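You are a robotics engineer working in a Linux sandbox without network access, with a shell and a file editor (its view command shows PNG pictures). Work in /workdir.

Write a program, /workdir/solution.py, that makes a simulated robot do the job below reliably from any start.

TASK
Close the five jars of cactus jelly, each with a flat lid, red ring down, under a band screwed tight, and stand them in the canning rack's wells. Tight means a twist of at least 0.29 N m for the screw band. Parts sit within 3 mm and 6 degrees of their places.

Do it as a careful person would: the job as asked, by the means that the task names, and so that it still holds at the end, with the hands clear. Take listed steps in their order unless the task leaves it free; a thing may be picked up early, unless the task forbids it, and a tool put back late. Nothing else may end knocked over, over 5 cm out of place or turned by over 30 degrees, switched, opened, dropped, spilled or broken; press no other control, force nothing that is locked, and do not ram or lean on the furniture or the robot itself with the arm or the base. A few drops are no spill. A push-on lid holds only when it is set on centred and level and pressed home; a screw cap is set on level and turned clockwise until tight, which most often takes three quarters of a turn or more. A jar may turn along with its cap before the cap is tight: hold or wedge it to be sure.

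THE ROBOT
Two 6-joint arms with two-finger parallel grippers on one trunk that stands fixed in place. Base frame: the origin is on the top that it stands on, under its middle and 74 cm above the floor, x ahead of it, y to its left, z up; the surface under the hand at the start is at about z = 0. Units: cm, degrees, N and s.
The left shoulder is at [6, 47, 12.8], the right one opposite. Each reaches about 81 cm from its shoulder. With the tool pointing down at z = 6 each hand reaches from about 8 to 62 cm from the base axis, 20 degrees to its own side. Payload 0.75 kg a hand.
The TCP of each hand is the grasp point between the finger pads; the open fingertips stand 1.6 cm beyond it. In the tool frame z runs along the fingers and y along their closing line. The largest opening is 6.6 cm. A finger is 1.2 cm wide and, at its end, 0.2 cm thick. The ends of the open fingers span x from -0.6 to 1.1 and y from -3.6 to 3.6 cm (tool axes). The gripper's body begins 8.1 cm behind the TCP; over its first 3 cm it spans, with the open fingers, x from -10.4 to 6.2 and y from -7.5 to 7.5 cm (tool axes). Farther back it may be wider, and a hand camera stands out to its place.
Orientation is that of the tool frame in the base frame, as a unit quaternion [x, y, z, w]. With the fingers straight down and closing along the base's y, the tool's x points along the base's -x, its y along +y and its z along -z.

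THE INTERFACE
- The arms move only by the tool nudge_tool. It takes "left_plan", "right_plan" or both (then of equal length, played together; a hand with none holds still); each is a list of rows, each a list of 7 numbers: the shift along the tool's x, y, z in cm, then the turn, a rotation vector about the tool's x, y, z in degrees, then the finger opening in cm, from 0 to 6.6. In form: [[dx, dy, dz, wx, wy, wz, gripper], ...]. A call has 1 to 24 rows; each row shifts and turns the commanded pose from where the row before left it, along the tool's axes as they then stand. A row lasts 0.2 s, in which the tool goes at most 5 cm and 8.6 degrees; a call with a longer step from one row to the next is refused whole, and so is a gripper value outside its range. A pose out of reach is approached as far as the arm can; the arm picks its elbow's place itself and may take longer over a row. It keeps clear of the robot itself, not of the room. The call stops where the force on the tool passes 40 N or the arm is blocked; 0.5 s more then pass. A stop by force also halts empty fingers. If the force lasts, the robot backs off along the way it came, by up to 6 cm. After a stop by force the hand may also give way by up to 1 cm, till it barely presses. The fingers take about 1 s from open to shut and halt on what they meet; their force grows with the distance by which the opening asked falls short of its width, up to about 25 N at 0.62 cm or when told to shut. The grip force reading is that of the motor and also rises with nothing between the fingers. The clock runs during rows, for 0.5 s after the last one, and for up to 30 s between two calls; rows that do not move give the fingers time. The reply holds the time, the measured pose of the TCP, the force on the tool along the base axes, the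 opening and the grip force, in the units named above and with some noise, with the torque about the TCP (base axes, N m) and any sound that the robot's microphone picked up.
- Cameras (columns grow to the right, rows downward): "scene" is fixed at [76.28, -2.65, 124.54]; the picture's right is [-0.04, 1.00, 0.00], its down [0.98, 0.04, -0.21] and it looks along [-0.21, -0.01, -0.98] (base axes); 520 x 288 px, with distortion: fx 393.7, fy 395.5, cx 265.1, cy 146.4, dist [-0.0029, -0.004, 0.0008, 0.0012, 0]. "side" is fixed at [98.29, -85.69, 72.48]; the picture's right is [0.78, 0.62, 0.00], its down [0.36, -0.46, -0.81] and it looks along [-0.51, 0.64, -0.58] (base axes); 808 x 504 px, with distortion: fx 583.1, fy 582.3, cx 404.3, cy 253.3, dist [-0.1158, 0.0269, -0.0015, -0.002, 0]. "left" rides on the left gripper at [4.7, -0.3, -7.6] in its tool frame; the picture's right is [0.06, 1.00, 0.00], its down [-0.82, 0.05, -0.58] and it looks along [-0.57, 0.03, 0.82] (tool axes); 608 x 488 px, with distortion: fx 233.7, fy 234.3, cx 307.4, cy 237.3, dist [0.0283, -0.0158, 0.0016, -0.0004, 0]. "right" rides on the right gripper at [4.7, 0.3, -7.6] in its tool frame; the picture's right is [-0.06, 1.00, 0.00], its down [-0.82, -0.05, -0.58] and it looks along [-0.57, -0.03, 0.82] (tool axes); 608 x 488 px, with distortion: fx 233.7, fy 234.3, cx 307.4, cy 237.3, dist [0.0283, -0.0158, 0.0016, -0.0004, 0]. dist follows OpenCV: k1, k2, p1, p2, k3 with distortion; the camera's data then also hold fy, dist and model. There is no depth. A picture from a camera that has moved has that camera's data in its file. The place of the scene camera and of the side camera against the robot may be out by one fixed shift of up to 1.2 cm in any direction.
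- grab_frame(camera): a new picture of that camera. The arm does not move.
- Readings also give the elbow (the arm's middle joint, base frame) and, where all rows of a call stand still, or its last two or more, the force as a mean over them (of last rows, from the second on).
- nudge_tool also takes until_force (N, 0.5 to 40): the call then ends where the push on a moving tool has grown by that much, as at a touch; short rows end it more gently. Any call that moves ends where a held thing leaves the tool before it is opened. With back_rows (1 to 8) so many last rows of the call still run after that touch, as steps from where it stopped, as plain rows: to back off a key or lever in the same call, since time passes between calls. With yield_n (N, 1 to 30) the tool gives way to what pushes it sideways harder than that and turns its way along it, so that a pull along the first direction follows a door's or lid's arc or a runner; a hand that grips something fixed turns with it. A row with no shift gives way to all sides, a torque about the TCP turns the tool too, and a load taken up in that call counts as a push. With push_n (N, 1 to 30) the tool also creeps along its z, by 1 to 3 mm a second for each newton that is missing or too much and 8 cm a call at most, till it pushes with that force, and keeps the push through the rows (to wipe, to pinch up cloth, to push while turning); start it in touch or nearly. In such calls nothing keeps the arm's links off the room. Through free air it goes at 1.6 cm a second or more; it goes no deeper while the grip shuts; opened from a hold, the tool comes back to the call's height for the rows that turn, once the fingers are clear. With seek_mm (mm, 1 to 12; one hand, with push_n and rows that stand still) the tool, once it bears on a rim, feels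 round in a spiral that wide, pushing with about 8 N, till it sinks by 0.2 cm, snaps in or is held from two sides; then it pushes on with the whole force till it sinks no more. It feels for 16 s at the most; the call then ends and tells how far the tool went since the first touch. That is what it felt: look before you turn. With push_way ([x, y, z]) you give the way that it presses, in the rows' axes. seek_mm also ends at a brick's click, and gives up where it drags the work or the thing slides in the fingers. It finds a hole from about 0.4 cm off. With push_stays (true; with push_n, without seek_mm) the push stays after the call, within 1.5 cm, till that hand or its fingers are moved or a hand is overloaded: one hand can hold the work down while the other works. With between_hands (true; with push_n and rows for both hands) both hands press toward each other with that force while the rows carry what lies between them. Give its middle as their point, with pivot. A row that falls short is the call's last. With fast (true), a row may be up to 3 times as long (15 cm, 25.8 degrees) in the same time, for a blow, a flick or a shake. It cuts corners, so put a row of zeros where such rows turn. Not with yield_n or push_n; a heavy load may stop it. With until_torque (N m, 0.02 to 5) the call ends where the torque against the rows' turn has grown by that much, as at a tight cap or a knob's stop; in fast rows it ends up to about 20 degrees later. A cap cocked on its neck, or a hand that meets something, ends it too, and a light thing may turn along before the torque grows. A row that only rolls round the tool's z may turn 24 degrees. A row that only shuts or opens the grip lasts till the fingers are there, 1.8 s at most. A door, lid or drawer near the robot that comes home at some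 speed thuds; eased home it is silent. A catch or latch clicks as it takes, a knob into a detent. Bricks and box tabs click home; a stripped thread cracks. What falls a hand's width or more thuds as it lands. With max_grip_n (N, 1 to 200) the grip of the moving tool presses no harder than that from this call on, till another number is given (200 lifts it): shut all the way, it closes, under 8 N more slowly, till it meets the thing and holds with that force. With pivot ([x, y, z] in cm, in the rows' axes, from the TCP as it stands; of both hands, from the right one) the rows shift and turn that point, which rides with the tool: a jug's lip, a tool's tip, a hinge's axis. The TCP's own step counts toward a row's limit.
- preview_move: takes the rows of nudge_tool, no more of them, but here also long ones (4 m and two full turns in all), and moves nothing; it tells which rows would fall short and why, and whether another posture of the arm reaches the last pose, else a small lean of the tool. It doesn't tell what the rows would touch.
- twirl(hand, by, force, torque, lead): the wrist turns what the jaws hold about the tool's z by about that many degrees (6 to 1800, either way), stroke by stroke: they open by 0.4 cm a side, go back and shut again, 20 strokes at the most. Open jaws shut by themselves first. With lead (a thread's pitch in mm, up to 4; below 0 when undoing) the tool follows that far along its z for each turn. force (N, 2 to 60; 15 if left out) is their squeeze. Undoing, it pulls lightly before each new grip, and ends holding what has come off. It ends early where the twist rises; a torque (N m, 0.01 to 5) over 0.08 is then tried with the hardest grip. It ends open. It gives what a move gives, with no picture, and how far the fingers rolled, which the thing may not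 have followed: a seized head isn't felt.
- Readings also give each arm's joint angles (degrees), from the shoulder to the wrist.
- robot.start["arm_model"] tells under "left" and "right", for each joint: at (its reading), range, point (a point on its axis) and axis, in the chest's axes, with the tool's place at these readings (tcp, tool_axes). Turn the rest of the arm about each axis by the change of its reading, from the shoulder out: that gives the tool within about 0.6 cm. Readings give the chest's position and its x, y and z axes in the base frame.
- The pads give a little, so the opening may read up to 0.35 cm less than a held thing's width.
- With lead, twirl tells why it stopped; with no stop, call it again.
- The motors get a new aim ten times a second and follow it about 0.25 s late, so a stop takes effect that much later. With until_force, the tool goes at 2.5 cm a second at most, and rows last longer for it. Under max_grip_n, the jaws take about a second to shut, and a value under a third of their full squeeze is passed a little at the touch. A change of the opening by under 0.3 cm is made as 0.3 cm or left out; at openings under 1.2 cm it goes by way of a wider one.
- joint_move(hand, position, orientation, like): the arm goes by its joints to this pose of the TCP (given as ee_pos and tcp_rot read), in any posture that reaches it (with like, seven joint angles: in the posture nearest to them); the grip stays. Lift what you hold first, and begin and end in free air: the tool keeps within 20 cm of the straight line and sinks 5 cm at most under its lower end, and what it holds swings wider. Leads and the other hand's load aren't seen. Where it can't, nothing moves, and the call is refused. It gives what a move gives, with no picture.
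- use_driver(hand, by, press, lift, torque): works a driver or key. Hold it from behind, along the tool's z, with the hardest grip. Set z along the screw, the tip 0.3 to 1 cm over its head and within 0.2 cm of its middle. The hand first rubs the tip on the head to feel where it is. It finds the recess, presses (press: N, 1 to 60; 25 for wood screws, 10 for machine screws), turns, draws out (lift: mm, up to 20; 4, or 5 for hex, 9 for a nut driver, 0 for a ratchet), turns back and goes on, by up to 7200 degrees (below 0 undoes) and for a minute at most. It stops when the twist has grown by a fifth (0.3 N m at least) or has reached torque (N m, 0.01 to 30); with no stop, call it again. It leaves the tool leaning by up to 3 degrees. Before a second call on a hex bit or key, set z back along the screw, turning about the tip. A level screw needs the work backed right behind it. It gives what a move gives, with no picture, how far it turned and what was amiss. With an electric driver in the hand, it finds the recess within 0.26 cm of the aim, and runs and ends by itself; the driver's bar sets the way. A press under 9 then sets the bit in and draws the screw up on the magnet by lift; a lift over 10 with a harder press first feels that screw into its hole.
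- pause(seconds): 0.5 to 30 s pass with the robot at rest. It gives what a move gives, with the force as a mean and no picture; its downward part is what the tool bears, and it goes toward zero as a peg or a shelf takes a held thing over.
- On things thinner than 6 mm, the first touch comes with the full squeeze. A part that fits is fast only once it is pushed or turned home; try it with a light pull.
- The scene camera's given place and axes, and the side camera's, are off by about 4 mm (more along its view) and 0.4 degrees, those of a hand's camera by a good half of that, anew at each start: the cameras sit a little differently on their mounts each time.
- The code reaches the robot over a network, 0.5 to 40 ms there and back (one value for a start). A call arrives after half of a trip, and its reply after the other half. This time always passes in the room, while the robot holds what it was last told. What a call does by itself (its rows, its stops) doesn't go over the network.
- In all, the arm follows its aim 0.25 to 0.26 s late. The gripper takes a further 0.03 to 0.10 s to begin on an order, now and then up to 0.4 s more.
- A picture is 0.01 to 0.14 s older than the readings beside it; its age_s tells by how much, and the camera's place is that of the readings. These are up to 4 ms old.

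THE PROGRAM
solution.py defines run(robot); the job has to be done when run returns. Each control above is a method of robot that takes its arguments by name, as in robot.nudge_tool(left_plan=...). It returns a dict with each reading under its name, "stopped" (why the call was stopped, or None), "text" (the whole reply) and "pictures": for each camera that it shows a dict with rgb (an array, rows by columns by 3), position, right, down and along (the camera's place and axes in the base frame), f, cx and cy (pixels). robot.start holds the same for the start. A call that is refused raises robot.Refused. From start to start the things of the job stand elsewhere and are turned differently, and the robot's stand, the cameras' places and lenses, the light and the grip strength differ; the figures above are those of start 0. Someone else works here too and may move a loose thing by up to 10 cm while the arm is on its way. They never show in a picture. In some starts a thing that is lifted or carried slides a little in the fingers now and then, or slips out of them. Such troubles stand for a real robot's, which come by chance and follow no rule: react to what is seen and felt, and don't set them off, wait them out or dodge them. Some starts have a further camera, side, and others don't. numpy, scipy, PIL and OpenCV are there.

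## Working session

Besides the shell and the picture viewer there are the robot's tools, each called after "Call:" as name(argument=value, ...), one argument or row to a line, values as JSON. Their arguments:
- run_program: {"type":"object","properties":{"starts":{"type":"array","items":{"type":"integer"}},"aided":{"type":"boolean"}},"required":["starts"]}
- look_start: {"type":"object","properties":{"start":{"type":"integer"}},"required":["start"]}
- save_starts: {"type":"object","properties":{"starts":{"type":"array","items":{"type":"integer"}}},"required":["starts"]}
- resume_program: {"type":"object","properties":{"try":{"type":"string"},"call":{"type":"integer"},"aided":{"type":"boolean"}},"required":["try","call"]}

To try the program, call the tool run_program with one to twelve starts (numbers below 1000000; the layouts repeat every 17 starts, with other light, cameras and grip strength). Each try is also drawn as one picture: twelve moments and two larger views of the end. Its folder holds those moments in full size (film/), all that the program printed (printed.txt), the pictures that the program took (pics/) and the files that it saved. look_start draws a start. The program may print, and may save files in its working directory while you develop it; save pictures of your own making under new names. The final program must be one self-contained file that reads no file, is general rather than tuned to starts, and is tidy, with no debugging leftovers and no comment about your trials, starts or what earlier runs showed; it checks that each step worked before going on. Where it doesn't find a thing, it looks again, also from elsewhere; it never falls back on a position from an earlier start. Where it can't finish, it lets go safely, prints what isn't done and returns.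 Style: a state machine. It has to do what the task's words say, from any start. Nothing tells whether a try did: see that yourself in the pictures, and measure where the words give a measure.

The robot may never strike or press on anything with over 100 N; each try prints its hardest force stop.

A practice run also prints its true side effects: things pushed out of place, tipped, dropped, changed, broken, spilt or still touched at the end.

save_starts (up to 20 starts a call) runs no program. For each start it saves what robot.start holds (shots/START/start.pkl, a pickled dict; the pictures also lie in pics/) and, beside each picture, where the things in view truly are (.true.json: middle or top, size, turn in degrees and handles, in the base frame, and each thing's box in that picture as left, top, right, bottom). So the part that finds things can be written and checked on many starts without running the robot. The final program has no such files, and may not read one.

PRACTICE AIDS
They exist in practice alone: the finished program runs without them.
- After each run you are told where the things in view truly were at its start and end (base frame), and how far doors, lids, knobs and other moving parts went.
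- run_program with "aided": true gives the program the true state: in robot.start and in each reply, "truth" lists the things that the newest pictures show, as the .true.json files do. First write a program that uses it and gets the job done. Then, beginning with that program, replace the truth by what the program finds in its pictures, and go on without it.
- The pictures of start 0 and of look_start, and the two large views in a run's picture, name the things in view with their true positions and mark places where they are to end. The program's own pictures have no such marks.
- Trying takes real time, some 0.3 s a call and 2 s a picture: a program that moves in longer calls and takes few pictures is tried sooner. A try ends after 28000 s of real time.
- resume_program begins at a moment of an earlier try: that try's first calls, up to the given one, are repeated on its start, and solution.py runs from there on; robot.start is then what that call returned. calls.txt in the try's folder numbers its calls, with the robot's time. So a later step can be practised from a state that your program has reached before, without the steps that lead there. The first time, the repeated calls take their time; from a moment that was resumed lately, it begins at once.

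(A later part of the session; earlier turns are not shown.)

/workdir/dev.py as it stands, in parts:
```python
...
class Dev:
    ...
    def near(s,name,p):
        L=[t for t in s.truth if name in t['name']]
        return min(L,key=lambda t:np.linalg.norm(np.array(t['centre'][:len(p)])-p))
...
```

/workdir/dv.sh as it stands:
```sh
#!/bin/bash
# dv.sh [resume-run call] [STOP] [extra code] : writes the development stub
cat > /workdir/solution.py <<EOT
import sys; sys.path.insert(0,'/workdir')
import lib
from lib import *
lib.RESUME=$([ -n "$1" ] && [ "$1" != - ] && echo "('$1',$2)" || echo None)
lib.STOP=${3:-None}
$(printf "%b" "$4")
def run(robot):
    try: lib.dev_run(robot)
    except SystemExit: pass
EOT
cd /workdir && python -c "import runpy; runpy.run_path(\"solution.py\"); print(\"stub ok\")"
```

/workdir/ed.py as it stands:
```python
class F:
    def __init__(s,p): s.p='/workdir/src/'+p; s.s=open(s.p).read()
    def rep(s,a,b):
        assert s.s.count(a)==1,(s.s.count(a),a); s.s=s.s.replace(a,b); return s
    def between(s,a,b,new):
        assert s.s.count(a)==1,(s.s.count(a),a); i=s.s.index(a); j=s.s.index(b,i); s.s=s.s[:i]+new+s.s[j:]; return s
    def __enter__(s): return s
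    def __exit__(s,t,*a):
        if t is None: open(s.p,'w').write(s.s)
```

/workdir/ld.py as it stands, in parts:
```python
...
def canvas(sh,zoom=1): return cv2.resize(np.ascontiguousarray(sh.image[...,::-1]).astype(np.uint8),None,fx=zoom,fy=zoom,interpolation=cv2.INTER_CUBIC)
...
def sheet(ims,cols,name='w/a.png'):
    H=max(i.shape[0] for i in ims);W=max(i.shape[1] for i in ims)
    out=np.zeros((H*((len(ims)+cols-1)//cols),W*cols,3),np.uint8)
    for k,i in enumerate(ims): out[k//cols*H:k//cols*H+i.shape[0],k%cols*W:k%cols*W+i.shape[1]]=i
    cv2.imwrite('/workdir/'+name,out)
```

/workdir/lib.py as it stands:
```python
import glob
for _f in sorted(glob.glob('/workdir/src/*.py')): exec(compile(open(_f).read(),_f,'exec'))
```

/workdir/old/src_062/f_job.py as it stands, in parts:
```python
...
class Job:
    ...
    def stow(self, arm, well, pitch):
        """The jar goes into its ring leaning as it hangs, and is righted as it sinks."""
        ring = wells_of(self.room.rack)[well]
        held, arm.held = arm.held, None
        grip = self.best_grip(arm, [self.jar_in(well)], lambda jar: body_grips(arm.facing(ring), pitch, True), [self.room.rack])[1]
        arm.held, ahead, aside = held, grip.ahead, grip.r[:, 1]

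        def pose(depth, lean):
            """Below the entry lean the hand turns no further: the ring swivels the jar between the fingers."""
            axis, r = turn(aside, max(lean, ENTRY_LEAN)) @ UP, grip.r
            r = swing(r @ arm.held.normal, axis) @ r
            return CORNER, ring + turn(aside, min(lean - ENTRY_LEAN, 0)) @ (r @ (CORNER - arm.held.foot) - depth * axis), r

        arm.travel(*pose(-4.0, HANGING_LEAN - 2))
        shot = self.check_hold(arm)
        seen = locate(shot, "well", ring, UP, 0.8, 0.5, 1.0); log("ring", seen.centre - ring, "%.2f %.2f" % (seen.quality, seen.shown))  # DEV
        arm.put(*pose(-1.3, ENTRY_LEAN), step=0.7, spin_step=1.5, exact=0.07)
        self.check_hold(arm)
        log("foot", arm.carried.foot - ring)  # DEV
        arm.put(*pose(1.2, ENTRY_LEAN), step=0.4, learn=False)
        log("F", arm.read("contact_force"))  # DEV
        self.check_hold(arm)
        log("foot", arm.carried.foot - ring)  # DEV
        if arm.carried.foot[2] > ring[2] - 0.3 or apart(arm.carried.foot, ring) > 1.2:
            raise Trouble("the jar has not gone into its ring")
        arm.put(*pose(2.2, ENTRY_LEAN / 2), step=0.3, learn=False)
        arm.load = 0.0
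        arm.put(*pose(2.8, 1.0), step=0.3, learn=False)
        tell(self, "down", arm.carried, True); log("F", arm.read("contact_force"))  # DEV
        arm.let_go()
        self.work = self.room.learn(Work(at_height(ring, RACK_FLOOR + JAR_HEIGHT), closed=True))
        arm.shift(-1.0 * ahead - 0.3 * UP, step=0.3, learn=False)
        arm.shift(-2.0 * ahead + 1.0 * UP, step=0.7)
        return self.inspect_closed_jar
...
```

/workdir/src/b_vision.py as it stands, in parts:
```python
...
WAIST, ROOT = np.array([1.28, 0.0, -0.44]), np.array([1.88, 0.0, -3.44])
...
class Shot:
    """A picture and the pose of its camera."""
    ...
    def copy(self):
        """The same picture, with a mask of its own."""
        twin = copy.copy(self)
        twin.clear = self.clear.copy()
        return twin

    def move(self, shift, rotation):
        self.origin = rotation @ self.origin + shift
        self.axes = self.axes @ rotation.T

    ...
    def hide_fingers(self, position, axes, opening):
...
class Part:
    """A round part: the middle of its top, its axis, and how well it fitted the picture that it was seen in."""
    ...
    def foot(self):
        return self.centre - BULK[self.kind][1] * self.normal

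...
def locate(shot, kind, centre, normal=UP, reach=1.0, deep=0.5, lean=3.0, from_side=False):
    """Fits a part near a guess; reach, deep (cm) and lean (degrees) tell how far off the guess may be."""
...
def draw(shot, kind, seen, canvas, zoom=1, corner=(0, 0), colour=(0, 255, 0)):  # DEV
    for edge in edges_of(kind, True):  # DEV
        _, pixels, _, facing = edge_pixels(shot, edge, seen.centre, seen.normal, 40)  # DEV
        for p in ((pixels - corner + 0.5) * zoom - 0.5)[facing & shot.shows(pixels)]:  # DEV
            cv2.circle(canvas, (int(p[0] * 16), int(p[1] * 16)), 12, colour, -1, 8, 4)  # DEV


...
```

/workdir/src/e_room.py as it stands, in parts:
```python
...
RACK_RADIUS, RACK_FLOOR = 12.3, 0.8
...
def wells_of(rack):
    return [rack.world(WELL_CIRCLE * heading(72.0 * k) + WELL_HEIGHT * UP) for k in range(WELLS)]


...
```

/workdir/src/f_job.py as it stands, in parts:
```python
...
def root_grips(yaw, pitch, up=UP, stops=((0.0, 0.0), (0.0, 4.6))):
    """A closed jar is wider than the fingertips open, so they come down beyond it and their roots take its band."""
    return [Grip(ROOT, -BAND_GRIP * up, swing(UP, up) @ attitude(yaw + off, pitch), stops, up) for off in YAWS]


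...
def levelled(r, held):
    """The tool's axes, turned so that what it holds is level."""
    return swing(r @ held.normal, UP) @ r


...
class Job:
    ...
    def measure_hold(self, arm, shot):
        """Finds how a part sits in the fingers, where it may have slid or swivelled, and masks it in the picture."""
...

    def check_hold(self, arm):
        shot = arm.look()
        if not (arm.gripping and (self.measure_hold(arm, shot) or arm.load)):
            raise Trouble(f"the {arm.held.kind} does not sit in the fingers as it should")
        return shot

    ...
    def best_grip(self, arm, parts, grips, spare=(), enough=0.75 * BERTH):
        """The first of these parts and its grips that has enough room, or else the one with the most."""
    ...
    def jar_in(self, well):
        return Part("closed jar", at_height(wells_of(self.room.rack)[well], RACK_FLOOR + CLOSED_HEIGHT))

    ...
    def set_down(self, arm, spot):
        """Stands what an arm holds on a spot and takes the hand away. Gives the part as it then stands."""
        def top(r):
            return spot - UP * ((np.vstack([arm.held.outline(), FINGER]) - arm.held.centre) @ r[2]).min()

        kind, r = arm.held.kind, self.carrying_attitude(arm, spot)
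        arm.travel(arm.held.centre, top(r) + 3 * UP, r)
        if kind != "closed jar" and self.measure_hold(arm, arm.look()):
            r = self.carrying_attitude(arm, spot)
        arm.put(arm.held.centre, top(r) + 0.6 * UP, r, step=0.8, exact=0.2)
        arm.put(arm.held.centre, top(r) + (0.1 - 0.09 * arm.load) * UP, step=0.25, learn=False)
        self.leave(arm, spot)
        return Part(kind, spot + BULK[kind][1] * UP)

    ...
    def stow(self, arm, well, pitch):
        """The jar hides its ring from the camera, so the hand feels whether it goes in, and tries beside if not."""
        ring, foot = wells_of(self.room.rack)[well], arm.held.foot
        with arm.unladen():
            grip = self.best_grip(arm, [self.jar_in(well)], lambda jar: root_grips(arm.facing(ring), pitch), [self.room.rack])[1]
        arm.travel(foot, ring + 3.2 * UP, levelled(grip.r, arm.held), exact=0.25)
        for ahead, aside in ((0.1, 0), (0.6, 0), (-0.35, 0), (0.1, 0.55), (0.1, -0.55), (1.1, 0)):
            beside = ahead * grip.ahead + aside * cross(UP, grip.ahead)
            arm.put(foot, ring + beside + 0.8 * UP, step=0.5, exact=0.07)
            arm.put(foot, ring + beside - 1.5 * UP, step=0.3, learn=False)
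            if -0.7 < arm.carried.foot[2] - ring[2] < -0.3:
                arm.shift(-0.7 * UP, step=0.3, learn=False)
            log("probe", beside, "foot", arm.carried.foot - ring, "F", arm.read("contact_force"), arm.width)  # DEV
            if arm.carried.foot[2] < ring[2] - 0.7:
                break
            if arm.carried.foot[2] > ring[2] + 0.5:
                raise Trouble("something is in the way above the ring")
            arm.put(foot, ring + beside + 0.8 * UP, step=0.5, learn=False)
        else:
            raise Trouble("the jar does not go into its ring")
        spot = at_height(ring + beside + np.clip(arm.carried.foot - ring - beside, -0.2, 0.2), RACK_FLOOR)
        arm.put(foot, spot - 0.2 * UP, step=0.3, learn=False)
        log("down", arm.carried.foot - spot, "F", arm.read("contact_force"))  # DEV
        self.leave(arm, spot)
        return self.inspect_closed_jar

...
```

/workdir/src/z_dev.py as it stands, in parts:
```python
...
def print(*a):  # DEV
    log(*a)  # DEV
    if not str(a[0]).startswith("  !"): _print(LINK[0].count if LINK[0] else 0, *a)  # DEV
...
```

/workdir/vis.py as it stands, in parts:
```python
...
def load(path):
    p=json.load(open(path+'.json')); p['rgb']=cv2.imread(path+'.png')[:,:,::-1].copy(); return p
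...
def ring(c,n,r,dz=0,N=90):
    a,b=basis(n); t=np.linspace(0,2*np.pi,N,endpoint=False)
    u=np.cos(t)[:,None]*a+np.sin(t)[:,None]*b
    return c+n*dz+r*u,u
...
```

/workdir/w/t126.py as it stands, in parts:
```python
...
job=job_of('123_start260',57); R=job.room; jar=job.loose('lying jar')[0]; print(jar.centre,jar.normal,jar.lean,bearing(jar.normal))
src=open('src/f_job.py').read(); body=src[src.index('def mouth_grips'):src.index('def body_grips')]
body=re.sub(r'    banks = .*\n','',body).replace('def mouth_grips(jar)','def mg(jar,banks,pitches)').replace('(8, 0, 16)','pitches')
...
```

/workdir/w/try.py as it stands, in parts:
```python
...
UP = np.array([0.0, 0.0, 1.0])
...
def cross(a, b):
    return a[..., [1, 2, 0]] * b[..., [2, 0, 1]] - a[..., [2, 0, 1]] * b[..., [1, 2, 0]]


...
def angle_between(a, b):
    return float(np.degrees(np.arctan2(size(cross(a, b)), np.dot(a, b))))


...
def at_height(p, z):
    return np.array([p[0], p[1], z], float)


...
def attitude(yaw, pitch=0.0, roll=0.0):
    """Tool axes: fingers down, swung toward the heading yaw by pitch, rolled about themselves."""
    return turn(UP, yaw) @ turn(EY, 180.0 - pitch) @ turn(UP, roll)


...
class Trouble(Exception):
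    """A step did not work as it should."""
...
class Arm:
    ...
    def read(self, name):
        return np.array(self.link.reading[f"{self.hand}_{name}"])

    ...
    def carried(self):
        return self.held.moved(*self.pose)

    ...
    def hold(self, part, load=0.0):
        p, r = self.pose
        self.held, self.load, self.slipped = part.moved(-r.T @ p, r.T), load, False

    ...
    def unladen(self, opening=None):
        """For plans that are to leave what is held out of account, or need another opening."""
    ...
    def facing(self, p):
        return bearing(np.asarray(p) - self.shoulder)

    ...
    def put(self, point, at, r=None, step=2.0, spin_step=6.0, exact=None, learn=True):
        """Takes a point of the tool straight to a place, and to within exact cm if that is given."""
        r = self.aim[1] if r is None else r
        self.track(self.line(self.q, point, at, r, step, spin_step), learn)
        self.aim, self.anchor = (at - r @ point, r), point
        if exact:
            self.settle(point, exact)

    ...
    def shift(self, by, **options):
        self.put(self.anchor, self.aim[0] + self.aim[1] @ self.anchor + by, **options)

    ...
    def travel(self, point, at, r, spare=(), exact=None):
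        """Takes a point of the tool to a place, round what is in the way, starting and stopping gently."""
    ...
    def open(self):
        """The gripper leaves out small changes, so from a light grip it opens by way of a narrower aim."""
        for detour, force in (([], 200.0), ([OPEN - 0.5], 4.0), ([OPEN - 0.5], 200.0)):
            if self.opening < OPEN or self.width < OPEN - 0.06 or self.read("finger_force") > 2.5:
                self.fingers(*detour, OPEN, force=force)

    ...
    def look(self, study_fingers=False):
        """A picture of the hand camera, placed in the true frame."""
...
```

View /workdir/w/a.png

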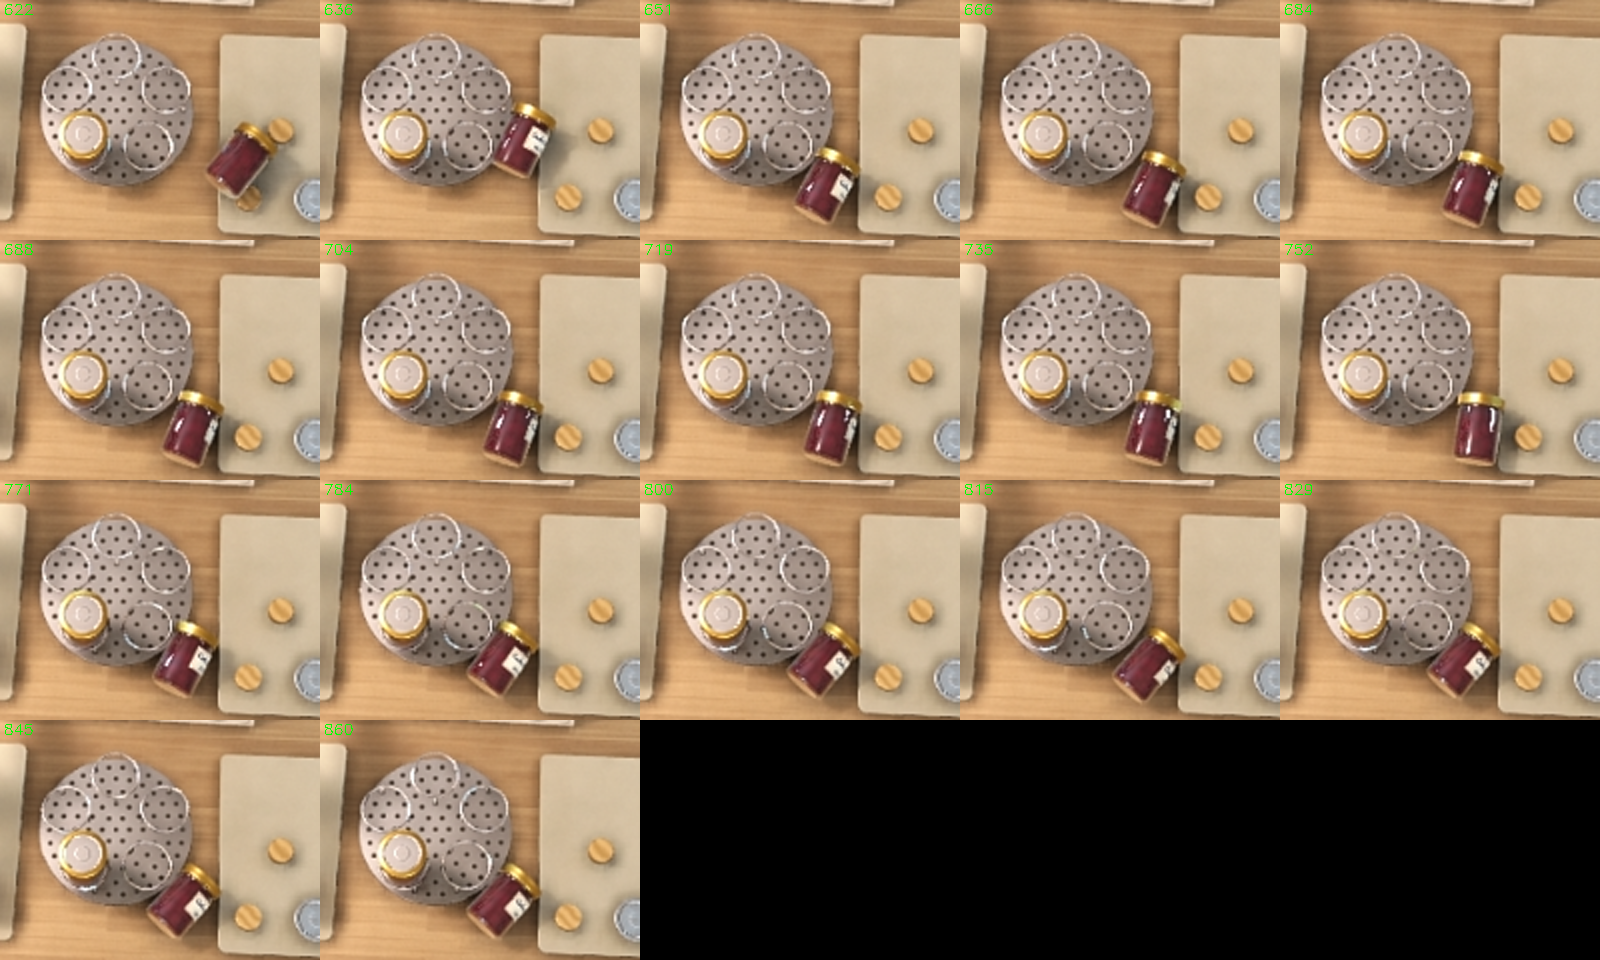

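```bash
cd /workdir; sed -n 210,310p src/b_vision.py; cat > w/h272.py <<'E'
from ld import *
j=json.load(open('runs/127_start272/pics/604_left.json')); j['rgb']=cv2.imread('runs/127_start272/pics/604_left.png')[...,::-1]
sh=Shot(j); p=np.array([55.69,-0.53,16.37]); r=Rotation.from_quat([0.181,0.902,-0.101,0.377]).as_matrix()
sh.move(-r.T@p,r.T); sh.hide_fingers(np.zeros(3),np.eye(3),6.11); sh.tool=(np.zeros(3),np.eye(3))
n=attitude(0,44)[2]; nominal=Part('closed jar',ROOT+1.7*n,n)
ims=[]
for down in (1.0,1.7,2.4,3.1,3.8,4.5):
    t=time.time(); f=locate(sh,'band',nominal.centre-down*n,n,0.8,0.8,8.0); g=locate(sh,'band',f.centre,f.normal,0.2,0.3,8.0)
    for h in (f,g): print(down,h.centre,h.normal,'moved',r@(h.centre-nominal.centre),'%.1f q %.2f %.2f'%(angle_between(h.normal,n),h.quality,h.shown),'%.2f'%(time.time()-t), 'lean %.1f'%angle_between(r@h.normal,UP))
    im=canvas(sh,1)[:300]; draw(sh,'band',g,im,1,colour=(255,0,0)); ims.append(im)
sheet(ims,3)
E
PYTHONPATH=/workdir:$PYTHONPATH python w/h272.py
```

```text
class Part:
    """A round part: the middle of its top, its axis, and how well it fitted the picture that it was seen in."""

    def __init__(self, kind, centre, normal=UP, quality=0.0, shown=0.0):
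        self.kind, self.centre, self.normal = kind, np.array(centre, float), np.array(normal, float)
        self.quality, self.shown = quality, shown

    @property
    def lean(self):
        return angle_between(self.normal, UP)

    @property
    def foot(self):
        return self.centre - BULK[self.kind][1] * self.normal

    @property
    def middle(self):
        return (self.centre + self.foot) / 2

    def moved(self, shift, rotation):
        return Part(self.kind, rotation @ self.centre + shift, rotation @ self.normal, self.quality, self.shown)

    def outline(self):
        radius, height = BULK[self.kind]
        levels = np.linspace(self.centre, self.foot, int(height / 3) + 2)
        return (levels[:, None] + radius * spokes(self.normal, 16)).reshape(-1, 3)

    def distance(self, points):
        radius, height = BULK[self.kind]
        along = (points - self.centre) @ self.normal
        out = np.linalg.norm(points - self.centre - along[:, None] * self.normal, axis=1) - radius
        return beyond(np.c_[out, np.abs(along + height / 2) - height / 2])


def beyond(excess):
    """The distance from a solid, given how far points lie beyond each pair of its faces."""
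    return np.linalg.norm(np.maximum(excess, 0), axis=1) + np.minimum(excess.max(1), 0)


def edges_of(kind, from_side=False):
    flank = FLANK if kind == "closed jar" or kind == "jar" and from_side else []
    return EDGES[kind] + [(radius, height - BULK[kind][1], *rest) for radius, height, *rest in flank]


def edge_points(shot, edge, centre, normal, count):
    radius, height, rounding, side = edge[:4]
    if side == WALL:
        toward = cross(cross(normal, shot.origin - centre), normal)
        angle = np.degrees(np.arccos(min(radius / size(toward), 1)))
        out = np.repeat([turn(normal, sign * angle) @ unit(toward) for sign in (1, -1)], int(count * rounding / 20) + 3, 0)
        heights = np.tile(np.linspace(height, height - rounding, len(out) // 2), 2)[:, None]
        along = np.sign(cross(out, toward) @ normal)[:, None] * normal
        return centre + heights * normal + radius * out, along, np.full(len(out), angle > 30)
    out = spokes(normal, count)
    along = cross(normal, out)
    points = centre + height * normal + radius * out
    sight = unit(shot.origin - points)
    if rounding:
        points = points + rounding * unit(cross(along, sight)) * np.sign(sight @ normal)[:, None]
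    facing = np.sum(out * sight, 1) * (sight @ normal if side == FOOT else 1)
    return points, along, np.ones(count, bool) if side == ALL else side * facing > 0


def edge_pixels(shot, edge, centre, normal, count):
    points, along, facing = edge_points(shot, edge, centre, normal, count)
    pixels = shot.project(points)
    way = unit(shot.project(points + 0.01 * along) - pixels)
    outward = np.c_[way[:, 1], -way[:, 0]]
    return points, pixels, outward * np.sign(np.sum(outward * (pixels - pixels.mean(0)))), facing


def agreement(shot, edges, drawn, place, blur):
    """How well drawn edges agree with the picture in each of many trials; place gives their pixels in these."""
    total, count, whole = 0.0, 0.0, 0
    for edge, (points, pixels, outward, facing) in zip(edges, drawn):
        if facing.any():
            at = place(points[facing, None], pixels[facing, None]).astype(np.float32)
            strength, shown = np.maximum(shot.edge_strength(at, outward[facing], *edge[4:], blur), 0), shot.shows(at)
            total, count, whole = total + np.sum(shown * strength / (strength + 4), 0), count + shown.sum(0), whole + facing.sum()
    return np.atleast_1d(total / (count + 0.25 * whole + 1e-6))


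def slide_search(shot, edges, centre, normal, reach, deep):
    """Slides the part's edges over the picture, by up to reach cm across and deep cm in depth."""
    depth = shot.depth(centre)
    span = max(2.0, reach * shot.focal[0] / depth)
    step = max(1.0, span / 14)
    blur = 0.8 if step < 1.3 else 1.4 if step < 2.4 else 2.2
    grid = np.arange(-span, span + 0.01, step)
    shifts = np.array([s for s in itertools.product(grid, grid) if np.hypot(*s) <= span + 0.01])
    growth = max(edge[0] for edge in edges) * shot.focal[0] / depth * deep / depth
    pivot, best = shot.project(centre), (-1.0, None, None)
    drawn = [edge_pixels(shot, edge, centre, normal, int(14 * edge[0]) + 4) for edge in edges]
    for scale in 1 + np.linspace(-1, 1, 2 * int(np.ceil(growth / step)) + 1) * deep / depth:
        score = agreement(shot, edges, drawn, lambda _, pixels: pivot + (pixels - pivot) * scale + shifts, blur)
        if score.max() > best[0]:
            best = (score.max(), shifts[score.argmax()], scale)
    ray = shot.ray(pivot + best[1])[0]
    return shot.origin + ray * depth / best[2] / (ray @ shot.axes[2])


1.0 [ 0.66 -0.97 -3.25] [-0.68  0.01 -0.73] moved [ 0.55 -1.34 -0.91] 1.1 q 0.19 0.62 0.11 lean 4.2
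1.0 [ 0.62 -0.3  -3.16] [-0.67  0.02 -0.74] moved [ 0.9  -0.77 -0.97] 2.1 q 0.18 0.56 0.11 lean 5.3
1.7 [ 2.07  0.79 -2.  ] [-0.71  0.01 -0.71] moved [ 1.14  0.22 -2.87] 1.1 q 0.12 0.73 0.09 lean 3.1
1.7 [ 1.95  0.64 -1.58] [-0.7   0.05 -0.71] moved [ 1.43 -0.09 -3.07] 2.7 q 0.24 0.76 0.09 lean 5.5
2.4 [ 2.32  0.2  -2.18] [-0.7   0.01 -0.71] moved [ 0.63 -0.2  -2.9 ] 0.6 q 0.23 0.71 0.09 lean 3.4
2.4 [ 2.36  0.24 -2.19] [-0.69  0.01 -0.72] moved [ 0.61 -0.16 -2.92] 0.6 q 0.24 0.71 0.09 lean 3.8
3.1 [ 2.47 -0.41 -2.22] [-0.67  0.02 -0.75] moved [ 0.26 -0.71 -2.95] 2.5 q 0.32 0.71 0.09 lean 5.6
3.1 [ 2.49 -0.43 -2.23] [-0.66  0.01 -0.75] moved [ 0.23 -0.72 -2.96] 2.5 q 0.36 0.70 0.09 lean 5.5
3.8 [ 2.54 -0.29 -1.86] [-0.68 -0.04 -0.73] moved [ 0.5  -0.7  -3.25] 2.4 q 0.40 0.74 0.09 lean 2.9
3.8 [ 2.54 -0.28 -1.83] [-0.68 -0.05 -0.73] moved [ 0.52 -0.7  -3.27] 3.0 q 0.47 0.74 0.09 lean 2.9
4.5 [ 3.47 -0.1  -3.1 ] [-0.67  0.02 -0.74] moved [-0.83  0.1  -3.07] 2.2 q 0.11 0.59 0.13 lean 5.4
4.5 [ 3.24  0.04 -3.23] [-0.7   0.07 -0.71] moved [-0.71  0.22 -2.82] 4.1 q 0.18 0.61 0.13 lean 6.9
```

View /workdir/w/a.png

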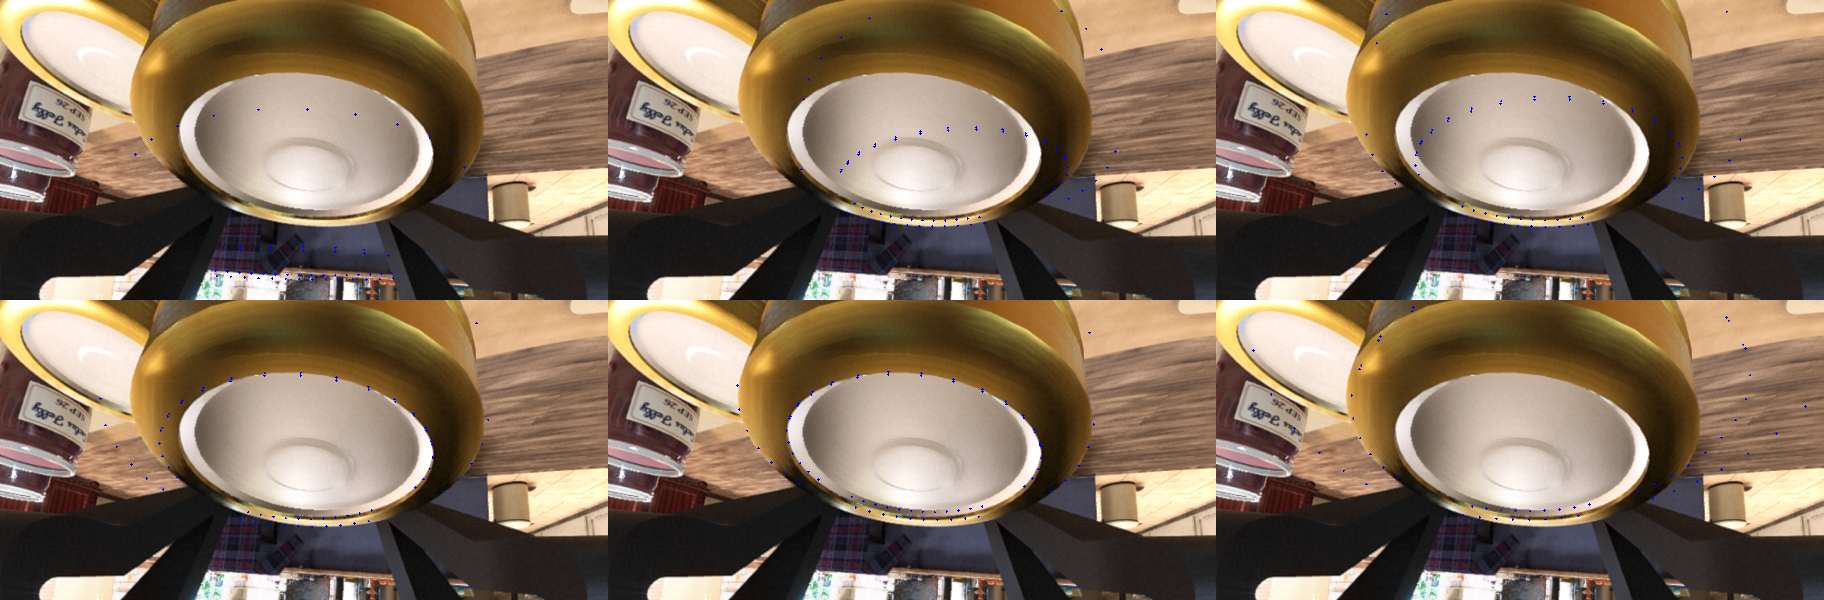

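```bash
cd /workdir; sed -n 60,156p src/b_vision.py; cat devbuild.py
```

```text
        self.dist = np.array(picture.get("dist", [0.0] * 5), float)
        self.clear = np.zeros(self.image.shape[:2], np.uint8)
        self.clear[3:-3, 3:-3] = 1
        self.slope_cache = {}

    def copy(self):
        """The same picture, with a mask of its own."""
        twin = copy.copy(self)
        twin.clear = self.clear.copy()
        return twin

    def move(self, shift, rotation):
        self.origin = rotation @ self.origin + shift
        self.axes = self.axes @ rotation.T

    def project(self, points):
        q = (np.asarray(points, float) - self.origin) @ self.axes.T
        depth = np.maximum(q[..., 2], 0.05)
        x, y = q[..., 0] / depth, q[..., 1] / depth
        r = np.minimum(x * x + y * y, 3.0)
        k1, k2, p1, p2, k3 = self.dist
        gain = 1 + r * (k1 + r * (k2 + r * k3))
        bent = [x * gain + 2 * p1 * x * y + p2 * (r + 2 * x * x), y * gain + p1 * (r + 2 * y * y) + 2 * p2 * x * y]
        return np.stack(bent, -1) * self.focal + self.middle

    def ray(self, pixels):
        lens = np.array([[self.focal[0], 0, self.middle[0]], [0, self.focal[1], self.middle[1]], [0, 0, 1]])
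        q = cv2.undistortPoints(np.asarray(pixels, float).reshape(-1, 1, 2), lens, self.dist).reshape(-1, 2)
        return unit(np.c_[q, np.ones(len(q))] @ self.axes)

    def depth(self, point):
        return float((point - self.origin) @ self.axes[2])

    @staticmethod
    def pick(layer, pixels, mode=cv2.INTER_LINEAR):
        grid = np.asarray(pixels, np.float32)
        grid = grid if grid.ndim == 3 else grid.reshape(-1, 1, 2)
        return cv2.remap(layer, grid, None, mode).reshape(np.shape(pixels)[:-1] + layer.shape[2:])

    def shows(self, pixels):
        return self.pick(self.clear, pixels, cv2.INTER_NEAREST) > 0

    def colours(self, points):
        pixels = self.project(points)
        return self.pick(self.image, pixels)[self.shows(pixels)] if len(pixels) else np.zeros((0, 3))

    def slopes(self, channel, blur):
        """The channel's gradient, along columns and along rows."""
        if (channel, blur) not in self.slope_cache:
            image = cv2.GaussianBlur(self.image, (0, 0), blur)
            r, g, b = np.moveaxis(image, 2, 0)
            if channel == GREY:
                layer = np.dstack([90 * np.log((r + g + b) / 3 + 50), 260 * (r - b) / (r + b + 60)])
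            elif channel == JELLY:
                layer = 60 * jelly_share(image)
            elif channel == RED:
                layer = 150 * (r - g) / (r + g + 30)
            else:
                layer = 200 * ((r + g) / 2 - b) / ((r + g) / 2 + b + 40)
            gain = max(1.0, blur) / 8
            self.slope_cache[channel, blur] = [cv2.Sobel(layer, -1, i, 1 - i) * gain for i in (1, 0)]
        return self.slope_cache[channel, blur]

    def edge_strength(self, pixels, outward, channel, sign, blur):
        """How sharply the channel steps across an edge at these pixels (points by samples)."""
        gx, gy = (self.pick(layer, pixels) for layer in self.slopes(channel, blur))
        nx, ny = outward[:, None, 0].astype(np.float32), outward[:, None, 1].astype(np.float32)
        if channel == GREY:
            nx, ny = nx[..., None], ny[..., None]
        across, along = gx * nx + gy * ny, gx * ny - gy * nx
        if channel == GREY:
            return np.linalg.norm(across, axis=-1) - 0.7 * np.linalg.norm(along, axis=-1)
        return (sign * across if sign else np.abs(across)) - 0.7 * np.abs(along)

    def hide(self, points, margin=0):
        """Marks the outline of these points as not to be read."""
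        hull = cv2.convexHull(np.clip(self.project(points), -4000, 4000).astype(np.int32))
        cv2.fillConvexPoly(self.clear, hull, 0)
        if margin:
            cv2.polylines(self.clear, [hull], True, 0, 2 * margin)

    def hide_ahead(self, points, margin):
        """The same for a thing that may reach round behind the camera."""
        ahead = points[unit(points - self.origin) @ self.axes[2] > 0.45]
        if len(ahead) > 2:
            self.hide(ahead, margin)

    def hide_fingers(self, position, axes, opening):
        front, back = np.array([TIP_FRONT, 0, TIP_Z]), np.array([TIP_BACK, 0, TIP_Z])
        outer = back + [0, TIP_THICK, 0]
        blade = [front, back, outer, front + 2.4 * FRONT_EDGE, outer + 3.2 * BACK_EDGE, [-2.0, 3.0, -5.6]]
        root = list(itertools.product((-2.0, 2.35), (0.75, 4.4), (-3.3, -6.5)))
        for part, side in itertools.product((blade, root), (1, -1)):
            self.hide(position + ((np.array(part) + [0, opening / 2, 0]) * [1, side, 1]) @ axes.T, 4)
        palm = np.array(list(itertools.product((-8.0, -1.5), (-6.0, 6.0), (-6.3, -7.5))))
        self.hide(position + palm @ axes.T)

"""One file with the development logs kept in; its pickles load under the name lib."""
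import glob
text = 'import sys, types\n__name__ = "lib"\n' + ''.join(open(f).read() for f in sorted(glob.glob('/workdir/src/*.py')))
text += '\n_m = types.ModuleType("lib"); _m.__dict__.update(globals()); sys.modules["lib"] = _m\n'
open('/workdir/solution.py', 'w').write(text)
```

```bash
cd /workdir; python - <<'E'
from ed import F
with F('b_vision.py') as f:
    f.rep('''    def move(self, shift, rotation):
        self.origin''','''    def shrunk(self, by):
        """The same picture with fewer pixels, for things that are very near."""
        twin = copy.copy(self)
        twin.image, clear = (cv2.resize(np.float32(layer), None, fx=1 / by, fy=1 / by, interpolation=cv2.INTER_AREA)
                             for layer in (self.image, self.clear))
        twin.clear, twin.slope_cache = np.uint8(clear > 0.9), {}
        twin.focal, twin.middle = self.focal / by, (self.middle + 0.5) / by - 0.5
        return twin

    def move(self, shift, rotation):
        self.origin''')
E
cat > w/h272.py <<'E'
from ld import *
j=json.load(open('runs/127_start272/pics/604_left.json')); j['rgb']=cv2.imread('runs/127_start272/pics/604_left.png')[...,::-1]
sh=Shot(j); p=np.array([55.69,-0.53,16.37]); r=Rotation.from_quat([0.181,0.902,-0.101,0.377]).as_matrix()
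sh.move(-r.T@p,r.T); sh.hide_fingers(np.zeros(3),np.eye(3),6.11); sh.tool=(np.zeros(3),np.eye(3))
n=attitude(0,44)[2]; nominal=Part('closed jar',ROOT+1.7*n,n)
for by in (2,4):
  sm=sh.shrunk(by)
  for down in (1.0,1.7,2.4,3.1,3.8,4.5):
    h=locate(sm,'band',nominal.centre-down*n,n,0.8,0.8,8.0)
    out=[]
    for k in range(3):
        out.append('%s %.1f q %.2f %.2f'%(r@(h.centre-nominal.centre),angle_between(h.normal,n),h.quality,h.shown))
        h=locate(sm,'band',h.centre,h.normal,0.5,0.5,8.0)
    print(by,down,' | '.join(out), r@h.normal)
E
PYTHONPATH=/workdir:$PYTHONPATH python w/h272.py
```

```text
2 1.0 [-0.41 -0.58 -0.88] 2.9 q 0.25 0.37 | [-0.79 -1.45 -0.77] 3.4 q 0.32 0.45 | [-0.95 -1.48 -0.75] 3.6 q 0.31 0.48 [0.05 0.08 1.  ]
2 1.7 [ 1.15  0.27 -2.72] 3.0 q 0.21 0.70 | [ 1.14  0.26 -2.72] 3.0 q 0.22 0.69 | [ 1.45  0.36 -2.77] 3.4 q 0.20 0.81 [0.03 0.02 1.  ]
2 2.4 [-0.07 -0.16 -2.72] 1.5 q 0.31 0.69 | [-0.08 -0.16 -2.72] 1.5 q 0.32 0.69 | [-0.08 -0.16 -2.72] 1.5 q 0.31 0.69 [0.01 0.07 1.  ]
2 3.1 [ 0.26 -0.71 -2.96] 3.1 q 0.46 0.70 | [ 0.49 -0.71 -3.13] 4.6 q 0.61 0.72 | [ 0.54 -0.71 -3.19] 5.2 q 0.57 0.72 [-0.1   0.04  0.99]
2 3.8 [ 0.49 -0.71 -3.13] 4.6 q 0.60 0.72 | [ 0.54 -0.71 -3.19] 5.2 q 0.57 0.72 | [ 0.54 -0.71 -3.19] 5.2 q 0.57 0.72 [-0.1   0.04  0.99]
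2 4.5 [-0.63 -0.13 -3.08] 3.7 q 0.20 0.62 | [-0.12 -0.44 -2.97] 6.5 q 0.27 0.73 | [ 0.49 -0.26 -3.25] 7.7 q 0.32 0.74 [-0.11  0.15  0.98]
4 1.0 [-0.36 -1.65 -0.79] 3.0 q 0.40 0.55 | [-0.62 -1.7  -0.76] 3.7 q 0.39 0.54 | [-0.58 -1.66 -0.76] 3.8 q 0.38 0.54 [0.05 0.08 1.  ]
4 1.7 [ 1.25  0.29 -2.7 ] 3.1 q 0.27 0.71 | [ 1.24  0.29 -2.7 ] 3.3 q 0.27 0.72 | [ 1.34  0.33 -2.58] 7.7 q 0.33 0.77 [0.14 0.09 0.99]
4 2.4 [ 0.34 -0.48 -2.92] 8.0 q 0.57 0.71 | [ 0.54 -0.71 -3.18] 5.7 q 0.74 0.71 | [ 0.54 -0.7  -3.18] 5.6 q 0.74 0.71 [-0.11  0.04  0.99]
4 3.1 [ 0.48 -0.7  -3.14] 4.8 q 0.66 0.70 | [ 0.54 -0.7  -3.18] 5.6 q 0.74 0.71 | [ 0.54 -0.7  -3.18] 5.6 q 0.74 0.71 [-0.11  0.04  0.99]
4 3.8 [ 0.54 -0.7  -3.18] 5.5 q 0.73 0.71 | [ 0.54 -0.7  -3.18] 5.6 q 0.73 0.71 | [ 0.54 -0.7  -3.18] 5.6 q 0.74 0.71 [-0.11  0.04  0.99]
4 4.5 [-0.27 -0.1  -3.4 ] 12.8 q 0.43 0.59 | [-0.12 -0.01 -3.43] 13.2 q 0.40 0.61 | [-0.3  -0.11 -3.45] 14.0 q 0.47 0.58 [-0.23  0.16  0.96]
```

```bash
cd /workdir; python - <<'E'
from ed import F
with F('f_job.py') as f:
    f.rep('''    def check_hold(self, arm):
''','''    def measure_slide(self, arm, shot):
        """A closed jar hangs too near the camera to be measured, till it slides down between the fingers and shows its top."""
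        shot, jar = shot.shrunk(4), arm.carried
        tops = [Part("band", jar.centre - down * jar.normal, jar.normal) for down in np.arange(0.0, 4.3, 0.7)]
        for reach in (0.8, 0.5):
            tops = [locate(shot, "band", top.centre, top.normal, reach, reach, 8.0) for top in tops]
        top = max(tops, key=lambda top: top.quality * min(top.shown, 0.5))
        log("slide", top.centre - jar.centre, "%.1f q %.2f %.2f" % (top.lean, top.quality, top.shown), "pitch %.0f" % angle_between(shot.tool[1][:, 2], -UP), arm.width)  # DEV
        if seen := top.quality > 0.58 and top.shown > 0.5 and top.lean < 15:
            arm.hold(Part(jar.kind, top.centre, top.normal), arm.load)
        return seen

    def check_hold(self, arm):
''')
    f.rep('''        if kind != "closed jar" and self.measure_hold(arm, arm.look()):
''','''        if (self.measure_slide if kind == "closed jar" else self.measure_hold)(arm, arm.look()):
''')
    f.between('''        ring, foot = wells_of(self.room.rack)[well], arm.held.foot
''','''        log("down", arm.carried.foot''','''        ring = wells_of(self.room.rack)[well]
        with arm.unladen():
            grip = self.best_grip(arm, [self.jar_in(well)], lambda jar: root_grips(arm.facing(ring), pitch), [self.room.rack])[1]
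        arm.travel(arm.held.foot, ring + 3.2 * UP, levelled(grip.r, arm.held), exact=0.25)
        self.measure_slide(arm, arm.look())
        for ahead, aside in ((0.1, 0), (0.6, 0), (-0.35, 0), (0.1, 0.55), (0.1, -0.55), (1.1, 0)):
            beside = ahead * grip.ahead + aside * cross(UP, grip.ahead)
            arm.put(arm.held.foot, ring + beside + 0.8 * UP, levelled(arm.aim[1], arm.held), step=0.5, exact=0.07)
            arm.put(arm.held.foot, ring + beside - 1.5 * UP, step=0.3, learn=False)
            if -0.7 < arm.carried.foot[2] - ring[2] < -0.3:
                arm.shift(-0.7 * UP, step=0.3, learn=False)
            if arm.carried.foot[2] > ring[2] - 0.7:
                self.measure_slide(arm, arm.look())
            log("probe", beside, "foot", arm.carried.foot - ring, "F", arm.read("contact_force"), arm.width)  # DEV
            if arm.carried.foot[2] < ring[2] - 0.7:
                break
            if arm.carried.foot[2] > ring[2] + 0.5:
                raise Trouble("something is in the way above the ring")
            arm.put(arm.held.foot, ring + beside + 0.8 * UP, step=0.5, learn=False)
        else:
            raise Trouble("the jar does not go into its ring")
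        spot = at_height(ring + beside + np.clip(arm.carried.foot - ring - beside, -0.2, 0.2), RACK_FLOOR)
        arm.put(arm.held.foot, spot - 0.2 * UP, step=0.3, learn=False)
''')
E
cat runs/114_start258/printed.txt; grep -lc "== push_clear" runs/*/log.txt | tr '\n' ' '; ./dv.sh - - "lambda job,name: len(job.stowed)>=2"
```

```text
Band 1 has taken a twist of 0.40 N m.
Band 2 has taken a twist of 0.45 N m.
Band 3 has taken a twist of 0.40 N m.
Band 4 has taken a twist of 0.44 N m.
Band 5 has taken a twist of 0.41 N m.
Trouble: something is in the way above the ring
All jars stand closed in the rack.
runs/097_start226/log.txt runs/099_start226/log.txt runs/100_start226/log.txt runs/102_start231/log.txt runs/103_start231/log.txt runs/104_start231/log.txt runs/105_start231/log.txt runs/106_start231/log.txt runs/107_start231/log.txt runs/108_start231/log.txt runs/109_start240/log.txt runs/109_start253/log.txt runs/110_start253/log.txt runs/111_start253/log.txt runs/113_start253/log.txt runs/122_start260/log.txt runs/123_start260/log.txt runs/125_start260/log.txt stub ok
```

```bash
cd /workdir; ./dv.sh - -
```

```text
stub ok
```

Call:
run_program(
  starts=[272,276],
  aided=true,
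)

```text
start 272: the program crashed; ended at 1798 s after 1194 calls; force stops 0; side effects: none; picture: runs/128_start272/film.png
truly, at the start (base frame, cm): canning rack middle [45.5, -4.0, 1.9], turned 92.0 degrees; jelly jar middle [60.8, -47.2, 5.8], turned -63.0 degrees; flat lid middle [59.2, 17.0, 2.4], turned 89.0 degrees; jelly jar middle [55.9, -27.6, 5.8], turned 163.0 degrees; flat lid middle [59.3, 27.4, 2.4], turned 89.0 degrees; jelly jar middle [45.8, -31.3, 5.8], turned 0.0 degrees; flat lid middle [59.4, 37.8, 2.4], turned 89.0 degrees; jelly jar middle [32.1, -56.2, 3.4], turned 2.0 degrees; flat lid middle [59.5, 48.2, 2.4], turned 89.0 degrees; jelly jar middle [35.0, -34.8, 5.8], turned -8.0 degrees; flat lid middle [48.2, 22.3, 2.4], turned 89.0 degrees; screw band middle [37.2, 17.2, 1.8], turned 89.0 degrees; screw band middle [35.6, 28.2, 1.8], turned -80.0 degrees; screw band middle [37.4, 38.0, 1.8], turned 89.0 degrees; screw band middle [32.9, 51.1, 1.5], turned 91.0 degrees; screw band middle [48.5, 44.2, 1.8], turned 45.0 degrees
truly, at the end (base frame, cm): canning rack middle [45.5, -4.0, 1.9], turned 92.0 degrees; jelly jar middle [42.6, 3.8, 5.6], turned -13.0 degrees; flat lid middle [43.4, -11.9, 10.4], turned -12.0 degrees; jelly jar middle [52.5, -8.8, 5.6], turned 107.0 degrees; flat lid middle [52.1, 1.0, 10.4], turned 11.0 degrees; jelly jar middle [52.1, 1.0, 5.6], turned 26.0 degrees; flat lid middle [42.6, 3.8, 10.4], turned 49.0 degrees; jelly jar middle [35.4, 17.5, 5.8], turned 171.0 degrees; flat lid middle [35.5, 17.5, 10.6], turned -21.0 degrees; jelly jar middle [43.4, -11.9, 5.6], turned -30.0 degrees; flat lid middle [52.5, -8.8, 10.4], turned -5.0 degrees; screw band middle [43.4,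 -11.9, 10.0], turned -114.0 degrees; screw band middle [52.5, -8.8, 10.0], turned 107.0 degrees; screw band middle [52.1, 1.0, 10.0], turned -90.0 degrees; screw band middle [35.4, 17.5, 10.2], turned -121.0 degrees; screw band middle [42.6, 3.8, 10.0], turned -94.0 degrees
63 Trouble: the fingers have missed the band's wall
68 Trouble: the band is not where it was
262 Band 1 has taken a twist of 0.40 N m.
520 Band 2 has taken a twist of 0.43 N m.
763 Band 3 has taken a twist of 0.42 N m.
961 Band 4 has taken a twist of 0.42 N m.
Traceback (most recent call last):
  File "solution.py", line 8, in run
    try: lib.dev_run(robot)
         ~~~~~~~~~~~^^^^^^^
  File "/workdir/src/z_dev.py", line 55, in dev_run
    if not RESUME: return run(robot)  # DEV
                          ~~~^^^^^^^
  File "/workdir/src/f_job.py", line 1368, in run
    job.run(job.survey)
    ~~~~~~~^^^^^^^^^^^^
  File "/workdir/src/f_job.py", line 206, in run
    state = state()
  File "/workdir/src/f_job.py", line 1080, in tighten
    log("twists" + " wedged" * jar.wedged, np.array(jar.twists), self.feel.free_twist, self.feel.offset)  # DEV
                   ~~~~~~~~~~^~~~~~~~~~~~
TypeError: can't multiply sequence by non-int of type 'numpy.bool'

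start 276: the program ran to its end; ended at 2469 s after 1656 calls; force stops 0; side effects: cj jar1 is still touched; cj band3 is still touched; picture: runs/128_start276/film.png
truly, at the start (base frame, cm): canning rack middle [48.2, -8.7, 1.9], turned 89.0 degrees; jelly jar middle [50.2, -28.9, 5.8], turned -85.0 degrees; flat lid middle [62.1, 10.4, 2.4], turned 88.0 degrees; jelly jar middle [43.3, -47.5, 5.8], turned -151.0 degrees; flat lid middle [62.5, 20.8, 2.4], turned 88.0 degrees; jelly jar middle [67.0, -29.1, 5.8], turned -114.0 degrees; flat lid middle [63.0, 31.2, 2.4], turned 88.0 degrees; jelly jar middle [64.4, -62.8, 3.4], turned 6.0 degrees; flat lid middle [63.4, 41.6, 2.4], turned 88.0 degrees; jelly jar middle [40.5, -29.8, 5.8], turned -89.0 degrees; flat lid middle [51.3, 16.1, 2.4], turned 88.0 degrees; screw band middle [40.1, 11.4, 1.8], turned 88.0 degrees; screw band middle [42.7, 20.8, 1.8], turned 170.0 degrees; screw band middle [41.0, 32.1, 1.8], turned 88.0 degrees; screw band middle [38.7, 43.8, 1.8], turned -144.0 degrees; screw band middle [52.4, 47.4, 1.6], turned -34.0 degrees
truly, at the end (base frame, cm): canning rack middle [48.2, -8.7, 1.9], turned 89.0 degrees; jelly jar middle [45.5, -16.4, 5.6], turned -146.0 degrees; flat lid middle [45.5, -16.5, 10.4], turned -9.0 degrees; jelly jar middle [37.4, 12.8, 8.7], turned 162.0 degrees; flat lid middle [55.1, -4.0, 10.4], turned -56.0 degrees; jelly jar middle [55.1, -4.0, 5.6], turned 178.0 degrees; flat lid middle [37.2, 12.9, 13.5], turned -52.0 degrees; jelly jar middle [64.4, -62.8, 3.4], turned 6.0 degrees; flat lid middle [63.4, 41.5, 2.4], turned 87.0 degrees; jelly jar middle [55.0, -13.6, 5.6], turned 173.0 degrees; flat lid middle [55.0, -13.6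, 10.4], turned -39.0 degrees; screw band middle [55.1, -4.0, 10.0], turned -132.0 degrees; screw band middle [55.0, -13.6, 10.0], turned -56.0 degrees; screw band middle [45.5, -16.4, 10.0], turned -107.0 degrees; screw band middle [37.2, 12.9, 13.0], turned -31.0 degrees; screw band middle [52.5, 47.5, 1.6], turned -34.0 degrees
324 Band 1 has taken a twist of 0.32 N m.
604 Band 2 has taken a twist of 0.38 N m.
994 Band 3 has taken a twist of 0.34 N m.
1506 Trouble: the closed jar has stayed in the fingers
1521 Trouble: the closed jar has stayed in the fingers
1535 Trouble: the closed jar has stayed in the fingers
1550 Trouble: the closed jar has stayed in the fingers
1564 Trouble: the closed jar has stayed in the fingers
1576 Trouble: the closed jar has stayed in the fingers
1591 Trouble: the closed jar has stayed in the fingers
1604 Trouble: the closed jar has stayed in the fingers
1616 Trouble: the closed jar has stayed in the fingers
1628 Trouble: the closed jar has stayed in the fingers
1640 Trouble: the closed jar has stayed in the fingers
1652 Trouble: the closed jar has stayed in the fingers
1656 Not done: 2 of the jars do not stand closed in the rack.
1656 Not done: 1 of the bands did not reach the twist that counts as tight.
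```

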